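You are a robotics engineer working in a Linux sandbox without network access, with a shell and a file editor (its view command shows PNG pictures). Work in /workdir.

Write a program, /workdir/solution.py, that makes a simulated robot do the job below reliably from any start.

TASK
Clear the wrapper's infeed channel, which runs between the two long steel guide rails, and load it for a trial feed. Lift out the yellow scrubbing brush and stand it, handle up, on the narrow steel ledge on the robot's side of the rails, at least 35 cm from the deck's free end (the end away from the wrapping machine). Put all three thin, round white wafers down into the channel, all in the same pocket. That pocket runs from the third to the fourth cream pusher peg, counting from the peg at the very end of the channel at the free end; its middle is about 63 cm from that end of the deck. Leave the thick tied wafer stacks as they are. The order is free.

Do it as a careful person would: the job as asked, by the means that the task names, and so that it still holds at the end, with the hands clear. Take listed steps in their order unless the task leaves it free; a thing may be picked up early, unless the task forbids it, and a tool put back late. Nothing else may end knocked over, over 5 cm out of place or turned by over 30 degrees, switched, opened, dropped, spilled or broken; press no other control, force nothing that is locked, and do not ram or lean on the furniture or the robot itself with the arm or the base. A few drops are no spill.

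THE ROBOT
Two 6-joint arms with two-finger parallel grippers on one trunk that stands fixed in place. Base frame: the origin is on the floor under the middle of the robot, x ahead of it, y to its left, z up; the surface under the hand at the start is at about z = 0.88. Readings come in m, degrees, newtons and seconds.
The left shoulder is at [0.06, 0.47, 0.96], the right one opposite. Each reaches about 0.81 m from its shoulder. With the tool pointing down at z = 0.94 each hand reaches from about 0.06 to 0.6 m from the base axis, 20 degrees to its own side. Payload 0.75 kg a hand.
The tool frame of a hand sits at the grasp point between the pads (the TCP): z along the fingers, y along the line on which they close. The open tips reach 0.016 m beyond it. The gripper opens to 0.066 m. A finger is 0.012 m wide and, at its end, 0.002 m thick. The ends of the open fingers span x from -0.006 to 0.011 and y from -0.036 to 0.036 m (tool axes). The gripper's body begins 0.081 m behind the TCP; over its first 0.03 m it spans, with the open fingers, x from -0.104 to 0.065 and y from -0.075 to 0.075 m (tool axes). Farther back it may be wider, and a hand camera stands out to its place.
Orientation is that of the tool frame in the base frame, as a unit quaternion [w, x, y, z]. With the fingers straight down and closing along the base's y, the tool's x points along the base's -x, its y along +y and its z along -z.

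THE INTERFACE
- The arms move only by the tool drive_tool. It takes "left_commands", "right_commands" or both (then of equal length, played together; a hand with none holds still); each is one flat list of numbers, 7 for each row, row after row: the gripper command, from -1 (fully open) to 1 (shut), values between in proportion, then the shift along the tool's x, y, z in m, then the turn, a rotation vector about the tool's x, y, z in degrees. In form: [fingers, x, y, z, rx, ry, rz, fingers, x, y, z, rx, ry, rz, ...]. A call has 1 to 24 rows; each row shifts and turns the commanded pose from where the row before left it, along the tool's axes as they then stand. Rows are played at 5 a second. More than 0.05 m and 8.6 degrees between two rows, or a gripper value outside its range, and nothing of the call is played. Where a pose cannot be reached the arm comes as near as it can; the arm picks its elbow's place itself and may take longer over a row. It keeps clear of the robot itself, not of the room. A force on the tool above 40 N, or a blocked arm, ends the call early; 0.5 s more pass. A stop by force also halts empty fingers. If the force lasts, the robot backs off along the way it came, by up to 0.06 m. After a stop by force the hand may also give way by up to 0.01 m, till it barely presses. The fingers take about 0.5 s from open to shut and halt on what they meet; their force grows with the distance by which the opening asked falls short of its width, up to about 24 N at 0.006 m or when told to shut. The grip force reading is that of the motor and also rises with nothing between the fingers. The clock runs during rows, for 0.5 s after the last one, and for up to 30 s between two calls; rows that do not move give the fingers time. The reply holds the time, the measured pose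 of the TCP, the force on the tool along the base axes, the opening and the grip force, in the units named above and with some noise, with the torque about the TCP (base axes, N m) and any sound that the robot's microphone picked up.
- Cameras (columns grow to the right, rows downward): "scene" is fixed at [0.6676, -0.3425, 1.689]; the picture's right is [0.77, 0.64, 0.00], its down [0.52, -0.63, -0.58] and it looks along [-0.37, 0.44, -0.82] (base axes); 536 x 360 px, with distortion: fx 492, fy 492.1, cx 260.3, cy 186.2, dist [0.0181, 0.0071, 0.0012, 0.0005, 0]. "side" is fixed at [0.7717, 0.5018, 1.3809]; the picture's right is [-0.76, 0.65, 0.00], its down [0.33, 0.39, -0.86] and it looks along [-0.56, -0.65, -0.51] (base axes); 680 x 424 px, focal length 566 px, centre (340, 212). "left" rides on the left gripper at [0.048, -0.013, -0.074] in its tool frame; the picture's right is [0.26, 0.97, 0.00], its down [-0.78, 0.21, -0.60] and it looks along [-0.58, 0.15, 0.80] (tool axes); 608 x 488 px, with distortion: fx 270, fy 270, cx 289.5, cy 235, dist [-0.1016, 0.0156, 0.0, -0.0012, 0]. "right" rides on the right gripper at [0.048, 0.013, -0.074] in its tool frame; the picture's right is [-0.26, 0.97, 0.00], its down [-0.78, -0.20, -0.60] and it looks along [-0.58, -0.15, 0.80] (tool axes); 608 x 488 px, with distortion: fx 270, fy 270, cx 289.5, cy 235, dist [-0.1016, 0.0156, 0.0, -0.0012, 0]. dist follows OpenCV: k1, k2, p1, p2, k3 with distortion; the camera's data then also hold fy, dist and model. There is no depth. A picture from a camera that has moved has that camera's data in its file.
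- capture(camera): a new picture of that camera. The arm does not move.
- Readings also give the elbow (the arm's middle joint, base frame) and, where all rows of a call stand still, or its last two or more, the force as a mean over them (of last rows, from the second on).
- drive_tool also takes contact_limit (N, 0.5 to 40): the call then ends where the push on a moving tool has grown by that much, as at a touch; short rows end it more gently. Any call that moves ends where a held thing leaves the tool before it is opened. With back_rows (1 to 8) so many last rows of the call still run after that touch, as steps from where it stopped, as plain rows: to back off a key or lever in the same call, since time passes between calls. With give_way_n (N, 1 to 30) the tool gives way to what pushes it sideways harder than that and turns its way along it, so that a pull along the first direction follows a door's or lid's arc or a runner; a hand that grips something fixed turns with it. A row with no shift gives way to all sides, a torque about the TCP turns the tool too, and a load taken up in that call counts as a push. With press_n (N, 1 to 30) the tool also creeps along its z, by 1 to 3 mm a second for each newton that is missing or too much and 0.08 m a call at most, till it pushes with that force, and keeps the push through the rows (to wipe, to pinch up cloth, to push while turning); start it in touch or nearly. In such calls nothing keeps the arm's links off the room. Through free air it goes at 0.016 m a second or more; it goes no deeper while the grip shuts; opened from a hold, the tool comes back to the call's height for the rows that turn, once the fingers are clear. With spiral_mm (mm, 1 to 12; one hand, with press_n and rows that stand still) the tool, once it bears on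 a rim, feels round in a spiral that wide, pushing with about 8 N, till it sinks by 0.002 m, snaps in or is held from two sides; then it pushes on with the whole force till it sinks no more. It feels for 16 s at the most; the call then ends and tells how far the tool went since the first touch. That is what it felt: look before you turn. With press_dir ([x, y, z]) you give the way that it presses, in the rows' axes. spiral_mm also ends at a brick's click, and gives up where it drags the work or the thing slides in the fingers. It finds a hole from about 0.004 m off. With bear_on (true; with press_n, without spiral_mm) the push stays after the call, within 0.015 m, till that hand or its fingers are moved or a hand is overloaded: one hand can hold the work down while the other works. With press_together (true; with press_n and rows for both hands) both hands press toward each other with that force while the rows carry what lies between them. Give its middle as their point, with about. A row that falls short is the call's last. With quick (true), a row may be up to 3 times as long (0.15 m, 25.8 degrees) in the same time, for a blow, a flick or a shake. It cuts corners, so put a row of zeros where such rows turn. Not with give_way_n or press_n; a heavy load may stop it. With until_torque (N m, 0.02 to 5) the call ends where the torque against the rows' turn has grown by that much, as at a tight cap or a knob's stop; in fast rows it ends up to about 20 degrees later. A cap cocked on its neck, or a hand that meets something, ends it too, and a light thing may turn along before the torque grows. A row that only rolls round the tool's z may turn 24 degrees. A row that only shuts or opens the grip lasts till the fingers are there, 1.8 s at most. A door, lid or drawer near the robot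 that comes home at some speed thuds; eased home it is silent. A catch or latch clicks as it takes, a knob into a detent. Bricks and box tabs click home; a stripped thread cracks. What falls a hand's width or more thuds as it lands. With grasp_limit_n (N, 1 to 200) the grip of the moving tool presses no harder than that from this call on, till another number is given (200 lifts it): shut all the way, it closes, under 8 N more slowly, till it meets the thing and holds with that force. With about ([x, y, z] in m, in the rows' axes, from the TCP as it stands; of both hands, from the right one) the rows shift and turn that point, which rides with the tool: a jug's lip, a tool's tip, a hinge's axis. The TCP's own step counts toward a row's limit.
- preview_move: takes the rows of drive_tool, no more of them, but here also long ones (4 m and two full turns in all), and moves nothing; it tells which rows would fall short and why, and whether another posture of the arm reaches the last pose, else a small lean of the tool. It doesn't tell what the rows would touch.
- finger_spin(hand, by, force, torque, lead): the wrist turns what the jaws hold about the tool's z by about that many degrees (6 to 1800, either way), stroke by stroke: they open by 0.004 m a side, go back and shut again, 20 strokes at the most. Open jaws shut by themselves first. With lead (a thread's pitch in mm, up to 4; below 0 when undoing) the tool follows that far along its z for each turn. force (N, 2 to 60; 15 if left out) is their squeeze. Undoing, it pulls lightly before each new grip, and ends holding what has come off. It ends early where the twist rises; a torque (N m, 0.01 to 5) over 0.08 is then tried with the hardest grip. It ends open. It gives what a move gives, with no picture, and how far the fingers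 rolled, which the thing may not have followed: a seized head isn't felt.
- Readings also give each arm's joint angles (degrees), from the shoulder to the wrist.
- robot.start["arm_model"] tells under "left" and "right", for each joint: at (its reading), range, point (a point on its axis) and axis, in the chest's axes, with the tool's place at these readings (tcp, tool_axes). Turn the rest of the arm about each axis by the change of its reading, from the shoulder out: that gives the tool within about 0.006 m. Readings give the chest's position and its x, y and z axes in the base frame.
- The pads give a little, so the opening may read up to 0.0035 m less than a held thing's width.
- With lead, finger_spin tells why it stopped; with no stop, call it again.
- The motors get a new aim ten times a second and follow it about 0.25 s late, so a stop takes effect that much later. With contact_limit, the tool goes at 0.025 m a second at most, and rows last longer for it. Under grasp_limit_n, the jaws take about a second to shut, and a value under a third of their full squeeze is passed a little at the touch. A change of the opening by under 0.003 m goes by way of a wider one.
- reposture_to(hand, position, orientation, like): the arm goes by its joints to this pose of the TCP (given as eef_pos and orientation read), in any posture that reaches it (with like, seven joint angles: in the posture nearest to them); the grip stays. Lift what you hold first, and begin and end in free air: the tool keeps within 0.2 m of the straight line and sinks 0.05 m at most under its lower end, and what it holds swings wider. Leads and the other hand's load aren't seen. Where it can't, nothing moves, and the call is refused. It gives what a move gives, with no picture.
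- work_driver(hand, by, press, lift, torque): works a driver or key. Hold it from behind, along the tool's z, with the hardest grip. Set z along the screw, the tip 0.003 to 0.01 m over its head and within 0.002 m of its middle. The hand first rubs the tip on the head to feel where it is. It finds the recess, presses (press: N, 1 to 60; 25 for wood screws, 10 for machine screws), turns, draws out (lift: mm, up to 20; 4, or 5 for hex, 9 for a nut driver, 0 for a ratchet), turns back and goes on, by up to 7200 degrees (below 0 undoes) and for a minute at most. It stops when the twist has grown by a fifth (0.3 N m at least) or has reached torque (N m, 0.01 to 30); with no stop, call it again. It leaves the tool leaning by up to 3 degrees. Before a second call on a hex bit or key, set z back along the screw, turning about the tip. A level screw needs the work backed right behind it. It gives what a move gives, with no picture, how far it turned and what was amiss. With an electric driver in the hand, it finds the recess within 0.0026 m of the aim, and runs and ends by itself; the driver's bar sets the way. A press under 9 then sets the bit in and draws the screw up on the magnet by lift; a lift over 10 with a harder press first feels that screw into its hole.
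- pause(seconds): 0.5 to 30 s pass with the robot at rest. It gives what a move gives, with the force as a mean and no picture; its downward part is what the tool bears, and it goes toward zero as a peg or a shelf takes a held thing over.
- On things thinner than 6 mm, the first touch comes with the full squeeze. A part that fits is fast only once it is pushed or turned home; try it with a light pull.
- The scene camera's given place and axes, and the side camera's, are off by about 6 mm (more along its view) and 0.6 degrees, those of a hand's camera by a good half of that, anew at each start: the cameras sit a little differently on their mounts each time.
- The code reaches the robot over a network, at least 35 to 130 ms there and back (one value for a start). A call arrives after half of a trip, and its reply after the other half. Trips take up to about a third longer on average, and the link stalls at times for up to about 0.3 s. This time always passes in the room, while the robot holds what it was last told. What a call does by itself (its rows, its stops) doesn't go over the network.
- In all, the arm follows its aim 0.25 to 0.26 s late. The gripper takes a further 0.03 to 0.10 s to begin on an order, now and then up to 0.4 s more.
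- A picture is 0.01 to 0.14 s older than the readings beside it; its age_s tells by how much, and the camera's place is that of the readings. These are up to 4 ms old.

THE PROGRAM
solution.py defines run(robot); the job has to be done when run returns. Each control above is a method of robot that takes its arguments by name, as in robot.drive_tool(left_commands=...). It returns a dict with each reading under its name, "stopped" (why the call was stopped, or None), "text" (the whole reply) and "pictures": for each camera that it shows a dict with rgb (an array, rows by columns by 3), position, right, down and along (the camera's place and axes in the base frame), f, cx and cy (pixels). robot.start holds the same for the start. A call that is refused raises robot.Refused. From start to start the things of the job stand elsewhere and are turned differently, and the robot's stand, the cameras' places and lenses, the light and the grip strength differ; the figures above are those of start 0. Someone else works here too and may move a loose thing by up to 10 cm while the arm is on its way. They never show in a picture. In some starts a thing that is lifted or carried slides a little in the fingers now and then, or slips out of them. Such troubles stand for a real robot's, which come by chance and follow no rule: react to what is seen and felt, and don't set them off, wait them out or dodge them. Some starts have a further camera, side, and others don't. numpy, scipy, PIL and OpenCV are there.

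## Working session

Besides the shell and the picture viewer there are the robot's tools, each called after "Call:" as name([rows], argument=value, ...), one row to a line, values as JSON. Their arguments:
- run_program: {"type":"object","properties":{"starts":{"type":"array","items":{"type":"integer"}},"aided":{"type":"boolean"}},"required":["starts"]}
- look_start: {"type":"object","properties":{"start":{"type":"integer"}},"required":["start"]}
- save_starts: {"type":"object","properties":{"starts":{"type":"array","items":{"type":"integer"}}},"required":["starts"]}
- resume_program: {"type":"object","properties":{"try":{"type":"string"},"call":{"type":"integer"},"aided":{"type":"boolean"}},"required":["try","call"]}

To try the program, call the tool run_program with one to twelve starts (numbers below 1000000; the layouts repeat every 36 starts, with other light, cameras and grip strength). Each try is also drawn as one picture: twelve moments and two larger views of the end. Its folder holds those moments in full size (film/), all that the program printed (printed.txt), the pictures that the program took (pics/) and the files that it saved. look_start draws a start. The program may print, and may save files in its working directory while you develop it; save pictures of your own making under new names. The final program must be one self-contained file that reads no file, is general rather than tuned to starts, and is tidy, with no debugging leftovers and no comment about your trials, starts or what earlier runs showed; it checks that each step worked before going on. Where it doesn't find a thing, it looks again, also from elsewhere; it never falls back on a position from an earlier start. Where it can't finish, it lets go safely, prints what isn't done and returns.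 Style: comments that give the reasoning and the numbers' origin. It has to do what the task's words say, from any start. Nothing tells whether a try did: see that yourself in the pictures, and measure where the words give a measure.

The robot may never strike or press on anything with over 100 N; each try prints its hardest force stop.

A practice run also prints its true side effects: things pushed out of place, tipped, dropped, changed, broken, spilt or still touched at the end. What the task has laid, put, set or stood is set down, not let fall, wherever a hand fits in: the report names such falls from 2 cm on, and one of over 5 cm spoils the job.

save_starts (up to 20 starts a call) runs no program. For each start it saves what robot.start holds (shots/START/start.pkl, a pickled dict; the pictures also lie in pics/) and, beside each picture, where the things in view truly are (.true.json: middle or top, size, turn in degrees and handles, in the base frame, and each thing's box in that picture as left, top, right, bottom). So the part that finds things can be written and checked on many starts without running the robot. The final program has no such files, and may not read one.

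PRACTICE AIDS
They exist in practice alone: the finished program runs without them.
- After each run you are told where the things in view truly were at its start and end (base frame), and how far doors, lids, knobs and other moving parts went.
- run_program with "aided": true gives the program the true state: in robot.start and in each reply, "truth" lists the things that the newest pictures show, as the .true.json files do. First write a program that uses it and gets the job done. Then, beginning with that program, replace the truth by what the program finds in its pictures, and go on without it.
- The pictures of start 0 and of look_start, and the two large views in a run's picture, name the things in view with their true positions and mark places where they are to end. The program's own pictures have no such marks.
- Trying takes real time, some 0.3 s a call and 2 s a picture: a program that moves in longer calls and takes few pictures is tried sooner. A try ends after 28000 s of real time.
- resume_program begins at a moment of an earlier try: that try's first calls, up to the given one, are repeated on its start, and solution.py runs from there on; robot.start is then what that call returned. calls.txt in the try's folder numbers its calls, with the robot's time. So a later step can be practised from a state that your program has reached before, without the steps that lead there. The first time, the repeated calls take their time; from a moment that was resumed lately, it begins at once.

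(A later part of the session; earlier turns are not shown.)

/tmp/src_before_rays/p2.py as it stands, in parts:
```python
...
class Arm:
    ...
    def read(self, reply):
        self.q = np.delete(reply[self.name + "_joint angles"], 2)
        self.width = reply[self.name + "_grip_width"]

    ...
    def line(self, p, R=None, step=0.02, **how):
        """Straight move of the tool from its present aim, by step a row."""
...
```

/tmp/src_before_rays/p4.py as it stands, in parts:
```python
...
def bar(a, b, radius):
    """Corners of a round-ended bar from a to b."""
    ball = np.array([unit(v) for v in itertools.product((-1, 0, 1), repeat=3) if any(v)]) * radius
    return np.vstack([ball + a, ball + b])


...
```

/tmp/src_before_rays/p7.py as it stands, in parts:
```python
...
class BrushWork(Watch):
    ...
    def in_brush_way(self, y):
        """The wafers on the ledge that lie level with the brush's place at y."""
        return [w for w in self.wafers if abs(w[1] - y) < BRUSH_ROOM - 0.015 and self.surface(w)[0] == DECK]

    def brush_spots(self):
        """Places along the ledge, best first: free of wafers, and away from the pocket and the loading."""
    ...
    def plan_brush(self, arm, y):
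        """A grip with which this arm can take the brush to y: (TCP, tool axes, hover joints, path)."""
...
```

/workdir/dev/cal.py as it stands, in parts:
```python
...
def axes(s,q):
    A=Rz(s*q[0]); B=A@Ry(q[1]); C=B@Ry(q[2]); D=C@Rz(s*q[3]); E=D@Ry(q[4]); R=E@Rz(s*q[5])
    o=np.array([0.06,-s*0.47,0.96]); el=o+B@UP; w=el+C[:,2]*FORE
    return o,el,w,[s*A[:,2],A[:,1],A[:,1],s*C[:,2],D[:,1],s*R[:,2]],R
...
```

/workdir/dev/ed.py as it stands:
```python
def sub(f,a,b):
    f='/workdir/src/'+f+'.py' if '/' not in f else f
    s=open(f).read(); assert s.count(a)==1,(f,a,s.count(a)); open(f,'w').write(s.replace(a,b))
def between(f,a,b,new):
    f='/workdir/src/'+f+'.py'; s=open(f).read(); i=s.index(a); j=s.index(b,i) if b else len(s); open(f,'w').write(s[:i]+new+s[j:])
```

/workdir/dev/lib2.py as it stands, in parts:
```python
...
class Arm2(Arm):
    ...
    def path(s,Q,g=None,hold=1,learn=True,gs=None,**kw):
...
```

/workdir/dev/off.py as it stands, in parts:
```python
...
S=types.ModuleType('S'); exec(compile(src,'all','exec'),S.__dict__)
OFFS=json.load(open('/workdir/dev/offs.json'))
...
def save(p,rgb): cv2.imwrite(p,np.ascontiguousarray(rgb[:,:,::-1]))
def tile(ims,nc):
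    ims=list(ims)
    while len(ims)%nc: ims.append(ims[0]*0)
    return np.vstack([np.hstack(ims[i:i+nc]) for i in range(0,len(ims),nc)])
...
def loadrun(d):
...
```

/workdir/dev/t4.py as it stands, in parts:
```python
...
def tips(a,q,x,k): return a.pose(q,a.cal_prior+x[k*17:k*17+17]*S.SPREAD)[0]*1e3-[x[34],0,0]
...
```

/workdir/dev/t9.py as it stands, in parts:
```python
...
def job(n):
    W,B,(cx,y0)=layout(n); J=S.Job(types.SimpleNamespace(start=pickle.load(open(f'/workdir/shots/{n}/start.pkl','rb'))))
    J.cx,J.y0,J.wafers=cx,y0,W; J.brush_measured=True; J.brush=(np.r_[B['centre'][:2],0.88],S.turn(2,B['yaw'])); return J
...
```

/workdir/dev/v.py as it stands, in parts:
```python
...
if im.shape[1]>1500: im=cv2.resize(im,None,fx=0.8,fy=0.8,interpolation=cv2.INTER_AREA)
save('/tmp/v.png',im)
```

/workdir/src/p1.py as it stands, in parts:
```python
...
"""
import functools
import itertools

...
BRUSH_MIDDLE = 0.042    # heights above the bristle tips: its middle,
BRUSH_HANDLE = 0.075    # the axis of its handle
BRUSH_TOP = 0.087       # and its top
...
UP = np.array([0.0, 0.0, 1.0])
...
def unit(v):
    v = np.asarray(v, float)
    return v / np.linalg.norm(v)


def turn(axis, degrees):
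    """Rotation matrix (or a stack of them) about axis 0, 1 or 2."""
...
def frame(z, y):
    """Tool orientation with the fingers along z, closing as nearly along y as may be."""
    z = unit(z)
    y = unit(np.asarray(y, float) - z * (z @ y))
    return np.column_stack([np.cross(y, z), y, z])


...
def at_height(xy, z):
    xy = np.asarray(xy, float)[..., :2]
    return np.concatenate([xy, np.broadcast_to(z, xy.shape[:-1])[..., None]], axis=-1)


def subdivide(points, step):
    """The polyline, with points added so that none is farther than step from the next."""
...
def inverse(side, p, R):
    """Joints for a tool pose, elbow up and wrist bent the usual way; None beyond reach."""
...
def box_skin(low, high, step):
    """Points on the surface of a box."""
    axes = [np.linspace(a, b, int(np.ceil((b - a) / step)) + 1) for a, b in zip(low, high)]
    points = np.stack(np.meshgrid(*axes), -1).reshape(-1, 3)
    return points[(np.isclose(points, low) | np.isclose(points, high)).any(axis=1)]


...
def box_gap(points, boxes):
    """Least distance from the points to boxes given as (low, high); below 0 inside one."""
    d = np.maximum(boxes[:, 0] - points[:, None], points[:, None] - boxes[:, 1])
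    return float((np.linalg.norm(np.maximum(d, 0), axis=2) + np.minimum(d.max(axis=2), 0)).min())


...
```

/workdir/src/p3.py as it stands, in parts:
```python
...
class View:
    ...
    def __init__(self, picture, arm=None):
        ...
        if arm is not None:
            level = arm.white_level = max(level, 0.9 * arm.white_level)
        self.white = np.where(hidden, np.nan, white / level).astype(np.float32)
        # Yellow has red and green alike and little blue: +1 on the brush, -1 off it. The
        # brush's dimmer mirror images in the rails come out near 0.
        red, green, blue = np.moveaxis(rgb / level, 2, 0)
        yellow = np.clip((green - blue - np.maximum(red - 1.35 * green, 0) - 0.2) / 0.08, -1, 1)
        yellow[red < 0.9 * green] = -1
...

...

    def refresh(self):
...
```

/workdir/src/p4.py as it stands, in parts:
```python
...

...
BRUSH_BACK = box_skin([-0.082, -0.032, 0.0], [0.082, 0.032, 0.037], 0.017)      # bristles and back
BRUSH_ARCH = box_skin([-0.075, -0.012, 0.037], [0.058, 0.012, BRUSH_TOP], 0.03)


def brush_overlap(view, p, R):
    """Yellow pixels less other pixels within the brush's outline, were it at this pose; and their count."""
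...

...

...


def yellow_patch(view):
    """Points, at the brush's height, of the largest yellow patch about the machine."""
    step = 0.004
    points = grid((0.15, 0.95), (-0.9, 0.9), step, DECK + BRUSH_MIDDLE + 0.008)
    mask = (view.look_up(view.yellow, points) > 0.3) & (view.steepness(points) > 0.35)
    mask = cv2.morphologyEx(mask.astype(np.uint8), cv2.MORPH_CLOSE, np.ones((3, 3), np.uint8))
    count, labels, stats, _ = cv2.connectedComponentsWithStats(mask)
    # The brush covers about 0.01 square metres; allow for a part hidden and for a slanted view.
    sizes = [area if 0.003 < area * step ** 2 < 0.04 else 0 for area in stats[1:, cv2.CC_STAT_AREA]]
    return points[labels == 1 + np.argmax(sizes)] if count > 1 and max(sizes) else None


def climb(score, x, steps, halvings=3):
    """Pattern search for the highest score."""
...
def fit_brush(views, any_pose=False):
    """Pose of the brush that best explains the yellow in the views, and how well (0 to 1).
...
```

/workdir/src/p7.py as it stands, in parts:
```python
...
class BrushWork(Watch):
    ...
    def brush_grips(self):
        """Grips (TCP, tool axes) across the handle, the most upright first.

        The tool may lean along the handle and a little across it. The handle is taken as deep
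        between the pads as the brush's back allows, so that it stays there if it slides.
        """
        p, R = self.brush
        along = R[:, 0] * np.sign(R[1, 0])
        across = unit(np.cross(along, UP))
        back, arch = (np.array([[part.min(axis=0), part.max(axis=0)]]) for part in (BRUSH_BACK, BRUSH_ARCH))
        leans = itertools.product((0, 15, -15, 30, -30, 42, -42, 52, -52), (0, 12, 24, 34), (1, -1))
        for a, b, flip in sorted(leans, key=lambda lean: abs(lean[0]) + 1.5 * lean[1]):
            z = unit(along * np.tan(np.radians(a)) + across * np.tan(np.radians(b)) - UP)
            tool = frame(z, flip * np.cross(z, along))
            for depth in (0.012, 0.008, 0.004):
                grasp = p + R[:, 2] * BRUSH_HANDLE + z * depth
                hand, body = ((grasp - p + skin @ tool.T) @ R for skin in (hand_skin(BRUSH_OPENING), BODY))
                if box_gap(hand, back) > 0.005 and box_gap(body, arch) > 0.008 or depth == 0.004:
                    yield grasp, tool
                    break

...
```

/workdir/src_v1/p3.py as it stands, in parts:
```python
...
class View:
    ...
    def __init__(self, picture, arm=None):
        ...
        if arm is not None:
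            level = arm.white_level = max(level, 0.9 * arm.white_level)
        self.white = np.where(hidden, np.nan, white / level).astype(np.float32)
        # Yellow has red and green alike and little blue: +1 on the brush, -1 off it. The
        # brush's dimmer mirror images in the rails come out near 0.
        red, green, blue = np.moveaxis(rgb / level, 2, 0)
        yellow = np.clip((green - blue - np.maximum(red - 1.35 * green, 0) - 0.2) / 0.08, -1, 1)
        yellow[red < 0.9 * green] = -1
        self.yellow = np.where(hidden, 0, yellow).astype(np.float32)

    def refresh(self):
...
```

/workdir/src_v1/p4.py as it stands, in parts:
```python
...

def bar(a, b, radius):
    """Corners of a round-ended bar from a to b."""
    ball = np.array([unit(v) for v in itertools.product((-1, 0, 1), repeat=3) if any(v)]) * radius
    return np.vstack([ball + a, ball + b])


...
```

Call:
run_program(starts=[32,34,5], aided=true)

```text
start 32: the program ran to its end; ended at 128 s after 76 calls; force stops 0; side effects: none; picture: runs/018_start32/film.png
truly, at the start (base frame, m): scrubbing brush middle [0.65, 0.122, 0.922], turned 90.0 degrees; rear ledge top [0.455, 0.42, 0.88], turned 90.0 degrees; single sago wafer middle [0.444, 0.203, 0.882], turned 101.0 degrees; tail feed pocket top [0.65, 0.127, 0.88], turned 90.0 degrees; single sago wafer middle [0.403, -0.028, 0.882], turned -88.0 degrees; single sago wafer middle [0.5, -0.078, 0.882], turned 102.0 degrees; chain pusher middle [0.65, 0.235, 0.882], slid to -0.0 (shut -0.104, open 0.004); chain pusher middle [0.65, 0.02, 0.882], slid to -0.0 (shut -0.104, open 0.004)
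truly, at the end (base frame, m): scrubbing brush middle [0.48, 0.395, 0.922], turned 91.0 degrees; single sago wafer middle [0.444, 0.203, 0.882], turned 101.0 degrees; tail feed pocket top [0.65, 0.127, 0.88], turned 90.0 degrees; single sago wafer middle [0.403, -0.028, 0.882], turned -88.0 degrees; single sago wafer middle [0.5, -0.078, 0.882], turned 102.0 degrees; wafer crumb middle [0.552, 0.262, 0.926], turned 95.0 degrees; chain pusher middle [0.65, 0.235, 0.882], slid to -0.0 (shut -0.104, open 0.004); chain pusher middle [0.65, 0.45, 0.882], slid to -0.0 (shut -0.104, open 0.004); fanned tied wafer stack middle [0.65, 0.504, 0.916], turned 90.0 degrees; chain carrier middle [0.646, 0.353, 0.794], slid to 0.0 (shut -0.793, open 1.32); chain carrier middle [0.646, 0.235, 0.794], slid to 0.0 (shut -0.675, open 1.438); sliding guide rail middle [0.723, 0.487, 0.903], slid to 0.0 (shut 0.0, open 0.03); chain carrier middle [0.646, 0.45, 0.794], slid to 0.0 (shut -0.89, open 1.223); chain carrier middle [0.646, 0.138, 0.794], slid to 0.0 (shut -0.578, open 1.534); chain pusher middle [0.65, 0.02, 0.882], slid to -0.0 (shut -0.104, open 0.004); chain carrier middle [0.646, 0.02, 0.794], slid to 0.0 (shut -0.46, open 1.653)
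truly, parts that move: chain pusher slides from -104 (shut) to 4 (open) mm: -0 at the start, -0 to -0 on the way, -0 at the end; sliding guide rail slides from 0 (shut) to 30 (open) mm: 0 at the start, 0 to 0 on the way, 0 at the end; chain carrier slides from -890 (shut) to 1223 (open) mm: 0 at the start, 0 to 0 on the way, 0 at the end; chain carrier slides from -793 (shut) to 1320 (open) mm: 0 at the start, 0 to 0 on the way, 0 at the end; chain carrier slides from -675 (shut) to 1438 (open) mm: 0 at the start, 0 to 0 on the way, 0 at the end; chain carrier slides from -578 (shut) to 1534 (open) mm: 0 at the start, 0 to 0 on the way, 0 at the end; chain carrier slides from -460 (shut) to 1653 (open) mm: 0 at the start, 0 to 0 on the way, 0 at the end; chain pusher slides from -95 (shut) to 13 (open) mm: -0 at the start, -0 to -0 on the way, -0 at the end
  TRUE brush [0.48  0.198 0.945] tilt 5 yaw 88.0
        TRUE brush [0.477 0.392 0.934] tilt 5 yaw 88.0
        TRUE brush [0.476 0.392 0.928] tilt 5 yaw 88.0
        TRUE brush [0.477 0.392 0.924] tilt 5 yaw 88.0
        TRUE brush [0.478 0.392 0.924] tilt 5 yaw 88.0
        TRUE brush [0.48  0.394 0.926] tilt 6 yaw 88.0
        TRUE brush [0.48  0.395 0.922] tilt 0 yaw 91.0
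end 128 s, 76 calls                                                                                                                                                                                                                                                                                                                                                                                                                                                                                                                                                                                                                                                                                                                                                                                                                                                                                                                                                                                                                                                                                                                                                                                                                                                                                                                                                                                                                                                                                                                                                                                                                                                                                                                                                                                                                                                                                                                                                                                                                                                                                                                                                                                    .

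start 34: the program ran to its end; ended at 123 s after 74 calls; force stops 0; side effects: none; picture: runs/018_start34/film.png
truly, at the start (base frame, m): scrubbing brush middle [0.7, 0.272, 0.922], turned 90.0 degrees; rear ledge top [0.505, 0.57, 0.88], turned 90.0 degrees; single sago wafer middle [0.46, 0.301, 0.882], turned -97.0 degrees; single sago wafer middle [0.542, 0.053, 0.882], turned 87.0 degrees; single sago wafer middle [0.472, -0.057, 0.882], turned 119.0 degrees; chain pusher middle [0.7, 0.17, 0.882], slid to -0.0 (shut -0.104, open 0.004); chain pusher middle [0.7, 0.385, 0.882], slid to -0.0 (shut -0.104, open 0.004)
truly, at the end (base frame, m): scrubbing brush middle [0.534, 0.552, 0.922], turned 93.0 degrees; rear ledge top [0.505, 0.57, 0.88], turned 90.0 degrees; single sago wafer middle [0.46, 0.301, 0.882], turned -97.0 degrees; tail feed pocket top [0.7, 0.277, 0.88], turned 90.0 degrees; single sago wafer middle [0.542, 0.053, 0.882], turned 87.0 degrees; single sago wafer middle [0.472, -0.057, 0.882], turned 119.0 degrees; wafer crumb middle [0.602, 0.412, 0.926], turned 95.0 degrees; wafer crumb middle [0.679, 0.5, 0.881], turned 115.0 degrees; chain pusher middle [0.7, 0.385, 0.882], slid to -0.0 (shut -0.104, open 0.004); chain pusher middle [0.7, 0.6, 0.882], slid to -0.0 (shut -0.104, open 0.004); fanned tied wafer stack middle [0.7, 0.654, 0.916], turned 90.0 degrees; chain carrier middle [0.696, 0.503, 0.794], slid to 0.0 (shut -0.793, open 1.32); chain carrier middle [0.696, 0.385, 0.794], slid to 0.0 (shut -0.675, open 1.438); sliding guide rail middle [0.773, 0.637, 0.903], slid to 0.0 (shut 0.0, open 0.03); chain carrier middle [0.696, 0.288, 0.794], slid to 0.0 (shut -0.578, open 1.534); chain pusher middle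 [0.7, 0.17, 0.882], slid to -0.0 (shut -0.104, open 0.004)
truly, parts that move: chain pusher slides from -104 (shut) to 4 (open) mm: -0 at the start, -0 to -0 on the way, -0 at the end; chain carrier slides from -675 (shut) to 1438 (open) mm: 0 at the start, 0 to 0 on the way, 0 at the end; sliding guide rail slides from 0 (shut) to 30 (open) mm: 0 at the start, 0 to 0 on the way, 0 at the end; chain carrier slides from -578 (shut) to 1534 (open) mm: 0 at the start, 0 to 0 on the way, 0 at the end; chain carrier slides from -460 (shut) to 1653 (open) mm: 0 at the start, 0 to 0 on the way, 0 at the end; chain carrier slides from -363 (shut) to 1749 (open) mm: 0 at the start, 0 to 0 on the way, 0 at the end; chain pusher slides from -4 (shut) to 104 (open) mm: -0 at the start, -0 to -0 on the way, -0 at the end; chain carrier slides from -244 (shut) to 1868 (open) mm: 0 at the start, 0 to 0 on the way, 0 at the end
  TRUE brush [0.528 0.546 0.934] tilt 1 yaw 89.0
        TRUE brush [0.527 0.546 0.932] tilt 1 yaw 89.0
        TRUE brush [0.528 0.547 0.927] tilt 1 yaw 89.0
        TRUE brush [0.529 0.547 0.923] tilt 1 yaw 89.0
        TRUE brush [0.53  0.547 0.923] tilt 3 yaw 89.0
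        TRUE brush [0.531 0.55  0.93 ] tilt 4 yaw 89.0
        TRUE brush [0.534 0.552 0.922] tilt 0 yaw 93.0
end 122 s, 74 calls                                                                                                                                                                                                                                                                                                                                                                                                                                                                                                                                                                                                                                                                                                                                                                                                                                                                                                                                                                                                                                                                                                                                                                                                                                                                                                                                                                                                                                                                                                                                                                                                                                                                                                                                                                                                                                                                                                                                                                                                                                                                                                                                                                                    .

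start 5: the program ran to its end; ended at 135 s after 87 calls; force stops 0; side effects: none; picture: runs/018_start5/film.png
truly, at the start (base frame, m): scrubbing brush middle [0.653, -0.167, 0.922], turned 88.0 degrees; rear ledge top [0.455, 0.12, 0.88], turned 90.0 degrees; single sago wafer middle [0.483, 0.068, 0.882], turned -151.0 degrees; single sago wafer middle [0.472, -0.088, 0.882], turned -81.0 degrees; single sago wafer middle [0.485, -0.219, 0.882], turned -2.0 degrees; chain pusher middle [0.65, -0.28, 0.882], slid to -0.0 (shut -0.104, open 0.004); fanned tied wafer stack middle [0.65, 0.204, 0.916], turned 90.0 degrees; chain pusher middle [0.65, 0.15, 0.882], slid to -0.0 (shut -0.104, open 0.004); chain pusher middle [0.65, -0.065, 0.882], slid to -0.0 (shut -0.104, open 0.004)
truly, at the end (base frame, m): scrubbing brush middle [0.478, -0.345, 0.922], turned 88.0 degrees; rear ledge top [0.455, 0.12, 0.88], turned 90.0 degrees; single sago wafer middle [0.483, 0.068, 0.882], turned -151.0 degrees; single sago wafer middle [0.472, -0.088, 0.882], turned -81.0 degrees; single sago wafer middle [0.402, -0.189, 0.882], turned -1.0 degrees; chain pusher middle [0.65, -0.495, 0.882], slid to -0.0 (shut -0.104, open 0.004); medium tied wafer stack middle [0.45, 0.5, 0.917], turned 90.0 degrees; chain pusher middle [0.65, -0.708, 0.873], slid to -0.0 (shut -0.095, open 0.013); long tied wafer stack middle [0.84, -0.39, 0.917], turned 84.0 degrees; long tied wafer stack middle [0.45, 0.65, 0.917], turned 90.0 degrees; tail clamp knob middle [0.822, -0.61, 0.906], turned to 0.0 degrees (shut 0.0, open 180.0); chain carrier middle [0.646, -0.161, 0.794], slid to 0.0 (shut -0.578, open 1.534); wafer crumb middle [0.552, -0.038, 0.926],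 turned 95.0 degrees; long tied wafer stack middle [0.85, -0.22, 0.917], turned 102.0 degrees; chain pusher middle [0.65, -0.065, 0.882], slid to -0.0 (shut -0.104, open 0.004); long tied wafer stack middle [0.65, 0.417, 0.916], turned 90.0 degrees
truly, parts that move: chain pusher slides from -104 (shut) to 4 (open) mm: -0 at the start, -0 to -0 on the way, -0 at the end; sliding guide rail slides from 0 (shut) to 30 (open) mm: 0 at the start, 0 to 0 on the way, 0 at the end; chain carrier slides from -675 (shut) to 1438 (open) mm: 0 at the start, 0 to 0 on the way, 0 at the end; chain carrier slides from -578 (shut) to 1534 (open) mm: 0 at the start, 0 to 0 on the way, 0 at the end; chain pusher slides from -95 (shut) to 13 (open) mm: -0 at the start, -0 to -0 on the way, -0 at the end; chain carrier slides from -363 (shut) to 1749 (open) mm: 0 at the start, 0 to 0 on the way, 0 at the end; chain pusher slides from -4 (shut) to 104 (open) mm: -0 at the start, -0 to -0 on the way, -0 at the end; tail clamp knob turns from 0 (shut) to 180 (open) degrees: 0 at the start, 0 to 0 on the way, 0 at the end
  0.932] tilt 10 yaw 92.0
        TRUE brush [ 0.475 -0.343  0.928] tilt 10 yaw 92.0
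        TRUE brush [ 0.475 -0.344  0.926] tilt 10 yaw 92.0
        TRUE brush [ 0.476 -0.343  0.926] tilt 10 yaw 92.0
        TRUE brush [ 0.477 -0.343  0.926] tilt 11 yaw 92.0
        TRUE brush [ 0.477 -0.345  0.929] tilt 12 yaw 92.0
        TRUE brush [ 0.478 -0.345  0.922] tilt 0 yaw 88.0
end 134 s, 87 calls                                                                                                                                                                                                                                                                                                                                                                                                                                                                                                                                                                                                                                                                                                                                                                                                                                                                                                                                                                                                                                                                                                                                                                                                                                                                                                                                                                                                                                                                                                                                                                                                                                                                                                                                                                                                                                                                                                                                                                                                                                                                                                                                                                       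             .
```

```bash
cd /workdir; python3 - <<'E'
import sys; sys.path.insert(0,'dev')
from off import *
ims=[]
for s in (32,34,5):
    J,V,log=loadrun(f'018_start{s}')
    for n,v in V.items():
        if v.arm and 0.012<v.width<0.03:
            t=[t for t in v.truth if t['name']=='scrubbing brush'][0]
            im=cv2.resize(v.rgb,None,fx=0.55,fy=0.55,interpolation=cv2.INTER_AREA).copy(); cv2.putText(im,f"{s} #{n} tilt {t['tilt']} w{v.width:.4f}",(5,15),0,0.5,(255,0,0),2); ims.append(im)
save('/tmp/v.png',tile(ims,4))
E
```

```text
(no output)
```

View /tmp/v.png

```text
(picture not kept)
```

```bash
cd /workdir; cp -r src /tmp/src_before_rays; python3 - <<'E'
import sys; sys.path.insert(0,'dev')
from ed import *
between('p4','def bar(a, b, radius):','def yellow_patch','''# The brush's yellow parts: x runs toward its pointed end, z up from the bristle tips.
# The back is a plate (half its width along x), the handle a tube about this line.
BRUSH_OUTLINE = np.array([(-0.081, 0.0175), (-0.073, 0.0235), (0.04, 0.031), (0.063, 0.022), (0.081, 0.003)])
BRUSH_TUBE = subdivide([[-0.062, 0, 0.045], [-0.062, 0, 0.065], [-0.054, 0, BRUSH_HANDLE],
                        [0.034, 0, BRUSH_HANDLE], [0.045, 0, 0.065], [0.045, 0, 0.045]], 0.007)
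BRUSH_BACK = box_skin([-0.082, -0.032, 0.0], [0.082, 0.032, 0.037], 0.017)      # bristles and back
BRUSH_ARCH = box_skin([-0.075, -0.012, 0.037], [0.058, 0.012, BRUSH_TOP], 0.03)


def brush_overlap(view, p, R):
    """Yellow pixels less other pixels within the brush's outline, were it at this pose; and their count."""
    rays, values = view.yellow_rays
    eye, to_brush = (view.eye - p) @ R, (view.axes.T @ R).astype(np.float32)

    def meets(rays, centres, radius):
        d = np.atleast_2d(centres) - eye
        return (rays @ (to_brush @ d.T).astype(np.float32)
                > np.sqrt(np.maximum((d * d).sum(axis=1) - radius ** 2, 0))).any(axis=1)

    near = meets(rays, UP * BRUSH_MIDDLE, 0.085) | (np.linalg.norm(eye) < 0.15)
    rays, values = rays[near], values[near]
    inside = meets(rays, BRUSH_TUBE, 0.012)
    rays = rays @ to_brush
    for z in (0.031, 0.036):
        reach = (z - eye[2]) / np.where(rays[:, 2], rays[:, 2], 1e-9)
        x, y = (eye[:2] + rays[:, :2] * reach[:, None]).T
        inside |= (reach > 0) & (np.abs(y) < np.interp(x, *BRUSH_OUTLINE.T, left=0, right=0))
    return 9 * float(values[inside].sum()), 9 * int(inside.sum())


''')
sub('p3','''        self.yellow = np.where(hidden, 0, yellow).astype(np.float32)
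''','''        # What is nearly black may be a finger in front of it, and so says nothing.
        self.yellow = np.where(hidden | (rgb.max(axis=2) < 0.3 * level), 0, yellow).astype(np.float32)

    @functools.cached_property
    def yellow_rays(self):
        """Directions (camera's axes) and yellowness of every third pixel of every third row."""
        rows, columns = np.nonzero(self.yellow[::3, ::3])
        xy = cv2.undistortPoints(3.0 * np.column_stack([columns, rows])[:, None], self.K, self.dist)[:, 0]
        rays = at_height(xy, 1.0).astype(np.float32)
        return rays / np.linalg.norm(rays, axis=1, keepdims=True), self.yellow[3 * rows, 3 * columns]
''')
sub('p1','import itertools','import functools\nimport itertools')
E
cat > dev/t14.py <<'E'
import sys; sys.path.insert(0,'/workdir/dev')
from off import *
def inhand(view,p0,R0,tp,tR,x0=np.zeros(4)):
    # p0,R0: brush pose in tool axes at the grasp
    h=p0+R0[:,2]*S.BRUSH_HANDLE
    def pose(x):
        R=S.turn(1,x[1])@R0@S.turn(0,x[0]); return h+[x[2],0,x[3]]-R[:,2]*S.BRUSH_HANDLE,R
    def score(x):
        p,R=pose(x); return S.brush_overlap(view,tp+tR@p,tR@R)[0]
    x,b=max((S.climb(score,np.array([r,0,0,0.]),[8,6,0.004,0.004],2) for r in (-20,0,20)),key=lambda r:r[1])
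    p,R=pose(x); return x,tp+tR@p,tR@R,b/S.brush_overlap(view,tp+tR@p,tR@R)[1]
for run in sys.argv[1:]:
    J,V,log=loadrun(run); s=int(run.split('start')[1]); d=np.r_[J.cx-OFFS[str(s%36)][0],J.y0-OFFS[str(s%36)][1],0]; print(run)
    held=[n for n,v in V.items() if v.arm and 0.012<v.width<0.03]
    before=[V[n] for n in V if n<held[0] and V[n].arm and V[n].width>0.06 and S.yellow_patch(V[n]) is not None and V[n].eye[2]>1.1][-3:]
    t=time.time(); bp,bR,q=S.fit_brush(before); T=[t for t in V[held[0]].truth if t['name']=='scrubbing brush'][0]
    print(' far fit',bp-d,np.degrees(np.arctan2(bR[1,0],bR[0,0])).round(1),'q %.2f'%q,T['centre'],T['yaw'],'%.1fs'%(time.time()-t))
    v=V[held[0]]; tp,tR=v.arm.pose(v.q); p0,R0=(bp-tp)@tR,tR.T@bR
    for n in held:
        v=V[n]; tp,tR=v.arm.pose(v.q); T=[t for t in v.truth if t['name']=='scrubbing brush'][0]; t=time.time()
        x,p,R,q=inhand(v,p0,R0,tp,tR); hc=np.array(T['handles'][0])-T['centre']
        print(' ',n,'x',(x*[1,1,1000,1000]).round(1),'q %.2f'%q,'up',R[:,2].round(2),'tilt %.0f'%np.degrees(np.arccos(R[2,2])),'centre err',((p+R[:,2]*0.042-d-T['centre'])*1000).round(),'| true tilt',T['tilt'],'yaw',T['yaw'],'hc',(hc*1000).round(),'%.1fs'%(time.time()-t))
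E
python3 dev/t14.py 018_start32 018_start34 018_start5
```

```text
018_start32
 far fit [0.6516 0.1241 0.88  ] 90.6 q 0.98 [0.65, 0.121, 0.923] 90.0 0.1s
  56 x [ 0.   1.5  3.  -2. ] q 0.94 up [ 0.   -0.02  1.  ] tilt 1 centre err [ 1.  7. -1.] | true tilt 1 yaw 90.0 hc [ 1. -9. 33.] 0.2s
  58 x [8. 0. 5. 1.] q 0.96 up [ 0.15 -0.    0.99] tilt 9 centre err [ 1.  7. -1.] | true tilt 5 yaw 89.0 hc [ 3. -9. 33.] 0.2s
  60 x [8. 0. 5. 1.] q 0.92 up [0.14 0.01 0.99] tilt 8 centre err [1. 7. 1.] | true tilt 5 yaw 88.0 hc [ 3. -9. 33.] 0.2s
  62 x [ 8.  -1.5  5.   0. ] q 0.97 up [0.14 0.01 0.99] tilt 8 centre err [1. 8. 3.] | true tilt 5 yaw 88.0 hc [ 3. -9. 32.] 0.2s
018_start34
 far fit [0.7026 0.2708 0.88  ] 89.5 q 0.97 [0.701, 0.271, 0.922] 90.0 0.1s
  51 x [12.  0.  9.  8.] q 0.91 up [ 0.21 -0.    0.98] tilt 12 centre err [ 1.  5. -8.] | true tilt 1 yaw 90.0 hc [ 0. -9. 33.] 0.3s
  53 x [ 0.  3.  0. -4.] q 0.92 up [ 0.01 -0.04  1.  ] tilt 3 centre err [-1.  3.  2.] | true tilt 2 yaw 90.0 hc [ 1. -9. 33.] 0.3s
  55 x [ 0.  3.  0. -4.] q 0.85 up [ 0.01 -0.04  1.  ] tilt 2 centre err [-0.  2.  2.] | true tilt 2 yaw 89.0 hc [  1. -10.  33.] 0.3s
  57 x [ 0.   4.5  0.  -4. ] q 0.96 up [ 0.   -0.07  1.  ] tilt 4 centre err [-0.  4.  2.] | true tilt 1 yaw 89.0 hc [ 1. -9. 33.] 0.3s
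018_start5
 far fit [ 0.653  -0.1674  0.88  ] 87.9 q 0.94 [0.653, -0.165, 0.923] 88.0 0.2s
  65 x [0. 0. 1. 1.] q 0.92 up [-0.  0.  1.] tilt 0 centre err [ 0. -1. -1.] | true tilt 1 yaw 88.0 hc [  0. -10.  33.] 0.2s
  67 x [8.  1.5 0.  0. ] q 0.91 up [ 0.15 -0.02  0.99] tilt 9 centre err [ 0. -2. -2.] | true tilt 8 yaw 90.0 hc [  5. -10.  32.] 0.2s
  69 x [ 8.   1.5  0.  -1. ] q 0.91 up [ 0.15 -0.02  0.99] tilt 8 centre err [-0. -1. -1.] | true tilt 8 yaw 91.0 hc [  5. -10.  32.] 0.2s
  71 x [12.  0.  1.  1.] q 0.88 up [0.21 0.01 0.98] tilt 12 centre err [-1. -1. -3.] | true tilt 10 yaw 92.0 hc [  6. -10.  32.] 0.2s
```

```bash
cd /workdir; python3 - <<'E'
import sys; sys.path.insert(0,'dev')
from ed import *
sub('p7','''        leans = itertools.product((0, 15, -15, 30, -30, 42, -42, 52, -52), (0, 12, 24, 34), (1, -1))
        for a, b, flip in sorted(leans, key=lambda lean: abs(lean[0]) + 1.5 * lean[1]):
            z = unit(along * np.tan(np.radians(a)) + across * np.tan(np.radians(b)) - UP)
            tool = frame(z, flip * np.cross(z, along))
            for depth''','''        tools = []
        for a, b, flip in itertools.product((0, 15, -15, 30, -30, 42, -42, 52, -52), (0, 12, 18, 24, 34), (1, -1)):
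            z = unit(along * np.tan(np.radians(a)) + across * np.tan(np.radians(b)) - UP)
            tool = frame(z, flip * np.cross(z, along))
            # A handle that slides between slanted jaws also rolls; and the camera sees more from the high side.
            tools.append((abs(a) + 2.5 * b - 12 * tool[2, 0], len(tools), tool))
        for _, _, tool in sorted(tools):
            z = tool[:, 2]
            for depth''')
E
cat > dev/t13.py <<'E'
from t9 import *
for n in map(int,sys.argv[1:]):
    J=job(n); arms=J.arms if J.brush[0][1]>0 else J.arms[::-1]
    ch=next(((a,y) for y in J.brush_spots() for a in arms if J.plan_brush(a,y)),None)
    if ch is None: print(n,'NO'); continue
    a,y=ch; g,t,_,path=J.plan_brush(a,y); print(n,'%.2f %.2f'%(J.cx,J.y0),a.name[0],'Y %.2f'%(y-J.y0),len(J.in_brush_way(y)),t[:,2].round(2),'cam up %.2f'%t[2,0],'depth %.3f'%np.linalg.norm(g-J.brush[0]-[0,0,0.075]),end=' ')
    p,R=a.pose(path[-1]); 
    for r in (0,12,24,36):
        q=S.inverse(a.side,p,S.turn(1,-r)@R); print(q[3:5].round(),end='')
    print()
E
cd dev; python3 t13.py 0 1 2 3 5 6 8 12 13 14 15 17 20 23 25 29 32 33 34
```

```text
0 0.55 0.03 l Y 0.27 0 [ 0.23 -0.65 -0.72] cam up 0.62 depth 0.012 [54. 47.][66. 38.][87. 31.][115.  32.]
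1 0.60 0.08 l Y 0.29 0 [ 0.31 -0.64 -0.71] cam up 0.58 depth 0.008 [55. 53.][68. 46.][86. 43.][106.  45.]
2 0.55 -0.02 l Y 0.43 0 [ 0.26 -0.76 -0.59] cam up -0.69 depth 0.008 [60. 68.][69. 64.][79. 64.][89. 66.]
3 0.65 0.23 l Y 0.27 0 [ 0.23 -0.65 -0.72] cam up 0.62 depth 0.012 [46. 73.][55. 66.][66. 61.][79. 61.]
5 0.65 -0.17 r Y -0.17 1 [ 0.34  0.62 -0.71] cam up 0.58 depth 0.008 [54. 52.][67. 43.][87. 39.][109.  41.]
6 0.55 -0.07 r Y -0.17 1 [ 0.    0.67 -0.74] cam up 0.67 depth 0.012 [49. 58.][53. 47.][62. 36.][81. 27.]
8 0.55 -0.07 r Y 0.25 1 [ 0.2   0.77 -0.6 ] cam up 0.73 depth 0.004 [21. 38.][10. 26.][-10.  16.][-59.  10.]
12 0.60 -0.12 r Y -0.17 1 [ 0.16  0.66 -0.73] cam up 0.65 depth 0.012 [51. 55.][59. 45.][74. 36.][98. 33.]
13 0.60 -0.22 r Y -0.17 1 [ 0.    0.67 -0.74] cam up 0.67 depth 0.012 [43. 75.][49. 66.][57. 58.][68. 52.]
14 0.55 0.03 l Y 0.43 0 [ 0.23 -0.65 -0.72] cam up 0.62 depth 0.012 [48. 69.][57. 63.][68. 61.][80. 61.]
15 0.55 0.13 l Y 0.27 0 [-0.   -0.67 -0.74] cam up 0.67 depth 0.012 [43. 74.][49. 66.][57. 59.][68. 54.]
17 0.55 0.23 l Y 0.27 0 [-0.   -0.26 -0.97] cam up 0.26 depth 0.012 [15. 73.][20. 61.][29. 49.][43. 39.]
20 0.60 -0.07 r Y -0.17 0 [ 0.2   0.77 -0.6 ] cam up 0.73 depth 0.004 [66. 51.][77. 44.][93. 40.][112.  41.]
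23 0.60 0.18 l Y 0.27 0 [ 0.18 -0.49 -0.85] cam up 0.48 depth 0.012 [35. 65.][44. 54.][57. 46.][77. 42.]
25 0.55 -0.17 r Y -0.17 1 [ 0.    0.5  -0.87] cam up 0.50 depth 0.012 [33. 65.][36. 54.][43. 42.][57. 30.]
29 0.55 -0.17 r Y 0.35 0 [ 0.01  0.79 -0.61] cam up -0.76 depth 0.004 [26. 42.][18. 31.][ 4. 20.][-28.  11.]
32 0.65 0.13 l Y 0.27 0 [ 0.45 -0.6  -0.66] cam up 0.50 depth 0.004 [60. 49.][77. 44.][97. 44.][115.  51.]
33 0.55 0.23 l Y 0.27 0 [ 0.  0. -1.] cam up 0.00 depth 0.012 [-0. 70.][ 1. 56.][ 4. 42.][10. 27.]
34 0.70 0.28 l Y 0.27 0 [ 0.5  -0.43 -0.75] cam up 0.36 depth 0.004 [46. 56.][63. 49.][83. 47.][101.  53.]
```

```bash
cd /workdir; python3 - <<'E'
import sys; sys.path.insert(0,'dev')
from ed import *
sub('p7','box_gap(body, arch) > 0.008','box_gap(body, arch) > 0.004')
s=open('src/p4.py').read()
s+='''

def fit_held_brush(view, hold, may_turn=True):
    """The brush's pose in the tool's axes, found afresh from hold, the one it had last.

    Between the pads the handle can only slide, roll about itself and swing about the closing line.
    """
    tool_p, tool_R = view.arm.pose(view.q)

    def pose(x):
        R = turn(1, x[3]) @ hold[1] @ turn(0, x[2])
        return hold[0] + (hold[1] - R)[:, 2] * BRUSH_HANDLE + [x[0], 0, x[1]], R

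    def score(x):
        p, R = pose(x)
        match, _ = brush_overlap(view, tool_p + tool_R @ p, tool_R @ R)
        # Seen so close, a slide along the handle hardly shows; a pixel or two of width must pay for it.
        return match - 1e5 * abs(x[:2] @ hold[1][[0, 2], 0])

    steps = [0.004, 0.004, 8 * may_turn, 6 * may_turn]
    x, _ = max((climb(score, np.array([0, 0, roll, 0.0]), steps, 2) for roll in ((0, -20, 20) if may_turn else (0,))),
               key=lambda result: result[1])
    return pose(x)
'''
open('src/p4.py','w').write(s)
E
cat > dev/t14.py <<'E'
import sys; sys.path.insert(0,'/workdir/dev')
from off import *
for run in sys.argv[1:]:
    J,V,log=loadrun(run); s=int(run.split('start')[1]); d=np.r_[J.cx-OFFS[str(s%36)][0],J.y0-OFFS[str(s%36)][1],0]; print(run)
    held=[n for n,v in V.items() if v.arm and 0.012<v.width<0.03]
    before=[V[n] for n in V if n<held[0] and V[n].arm and V[n].width>0.06 and S.yellow_patch(V[n]) is not None and V[n].eye[2]>1.1][-3:]
    bp,bR,q=S.fit_brush(before)
    v=V[held[0]]; tp,tR=v.arm.pose(v.q); hold0=(bp-tp)@tR,tR.T@bR
    hold=S.fit_held_brush(v,hold0,False); print('  ref shift',((hold[0]-hold0[0])*1000).round(1))
    for n in held:
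        v=V[n]; tp,tR=v.arm.pose(v.q); T=[t for t in v.truth if t['name']=='scrubbing brush'][0]; t=time.time()
        p,R=S.fit_held_brush(v,hold); sl=(p+R[:,2]*0.075-hold[0]-hold[1][:,2]*0.075)*1000; p,R=tp+tR@p,tR@R; m,c=S.brush_overlap(v,p,R); hc=np.array(T['handles'][0])-T['centre']
        print(' ',n,'slide',sl.round(),'q %.2f'%(m/max(c,1)),c,'up',R[:,2].round(2),'tilt %.0f'%np.degrees(np.arccos(R[2,2])),'centre err',((p+R[:,2]*0.042-d-T['centre'])*1000).round(),'| true tilt',T['tilt'],'yaw',T['yaw'],'hc',(hc*1000).round(),'%.1fs'%(time.time()-t))
E
python3 dev/t14.py 018_start32 018_start34 018_start5
```

```text
018_start32
  ref shift [ 3.  0. -3.]
  56 slide [0. 0. 0.] q 0.94 43767 up [-0. -0.  1.] tilt nan centre err [1. 7. 0.] | true tilt 1 yaw 90.0 hc [ 1. -9. 33.] 0.2s
  58 slide [2. 0. 3.] q 0.95 46170 up [0.15 0.02 0.99] tilt 9 centre err [1. 6. 0.] | true tilt 5 yaw 89.0 hc [ 3. -9. 33.] 0.3s
  60 slide [1. 0. 1.] q 0.91 45720 up [0.14 0.08 0.99] tilt 10 centre err [-0.  5.  4.] | true tilt 5 yaw 88.0 hc [ 3. -9. 33.] 0.3s
  62 slide [1. 0. 2.] q 0.97 45954 up [0.14 0.03 0.99] tilt 8 centre err [0. 7. 4.] | true tilt 5 yaw 88.0 hc [ 3. -9. 32.] 0.2s
018_start34
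  ref shift [ 0.  0. -5.]
  51 slide [4. 0. 7.] q 0.93 38817 up [ 0.07 -0.04  1.  ] tilt 5 centre err [ 1.  4. -3.] | true tilt 1 yaw 90.0 hc [ 0. -9. 33.] 0.3s
  53 slide [0. 0. 0.] q 0.92 39564 up [ 0.01 -0.02  1.  ] tilt 1 centre err [-1.  2.  3.] | true tilt 2 yaw 90.0 hc [ 1. -9. 33.] 0.3s
  55 slide [0. 0. 0.] q 0.85 39528 up [ 0.01 -0.02  1.  ] tilt 1 centre err [-1.  2.  3.] | true tilt 2 yaw 89.0 hc [  1. -10.  33.] 0.3s
  57 slide [0. 0. 0.] q 0.97 39582 up [ 0.   -0.03  1.  ] tilt 1 centre err [-1.  3.  3.] | true tilt 1 yaw 89.0 hc [ 1. -9. 33.] 0.3s
018_start5
  ref shift [0. 0. 0.]
  65 slide [0. 0. 0.] q 0.94 17478 up [-0.  0.  1.] tilt 0 centre err [ 0. -2. -1.] | true tilt 1 yaw 88.0 hc [  0. -10.  33.] 0.1s
  67 slide [ 1.  0. -2.] q 0.90 20718 up [ 0.15 -0.    0.99] tilt 8 centre err [-1. -2.  0.] | true tilt 8 yaw 90.0 hc [  5. -10.  32.] 0.2s
  69 slide [0. 0. 3.] q 0.92 20421 up [ 0.21 -0.    0.98] tilt 12 centre err [-1. -0. -4.] | true tilt 8 yaw 91.0 hc [  5. -10.  32.] 0.2s
  71 slide [1. 0. 0.] q 0.87 21627 up [0.21 0.01 0.98] tilt 12 centre err [-1. -1. -2.] | true tilt 10 yaw 92.0 hc [  6. -10.  32.] 0.2s/workdir/dev/t14.py:13: RuntimeWarning: invalid value encountered in arccos
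  print(' ',n,'slide',sl.round(),'q %.2f'%(m/max(c,1)),c,'up',R[:,2].round(2),'tilt %.0f'%np.degrees(np.arccos(R[2,2])),'centre err',((p+R[:,2]*0.042-d-T['centre'])*1000).round(),'| true tilt',T['tilt'],'yaw',T['yaw'],'hc',(hc*1000).round(),'%.1fs'%(time.time()-t))
```

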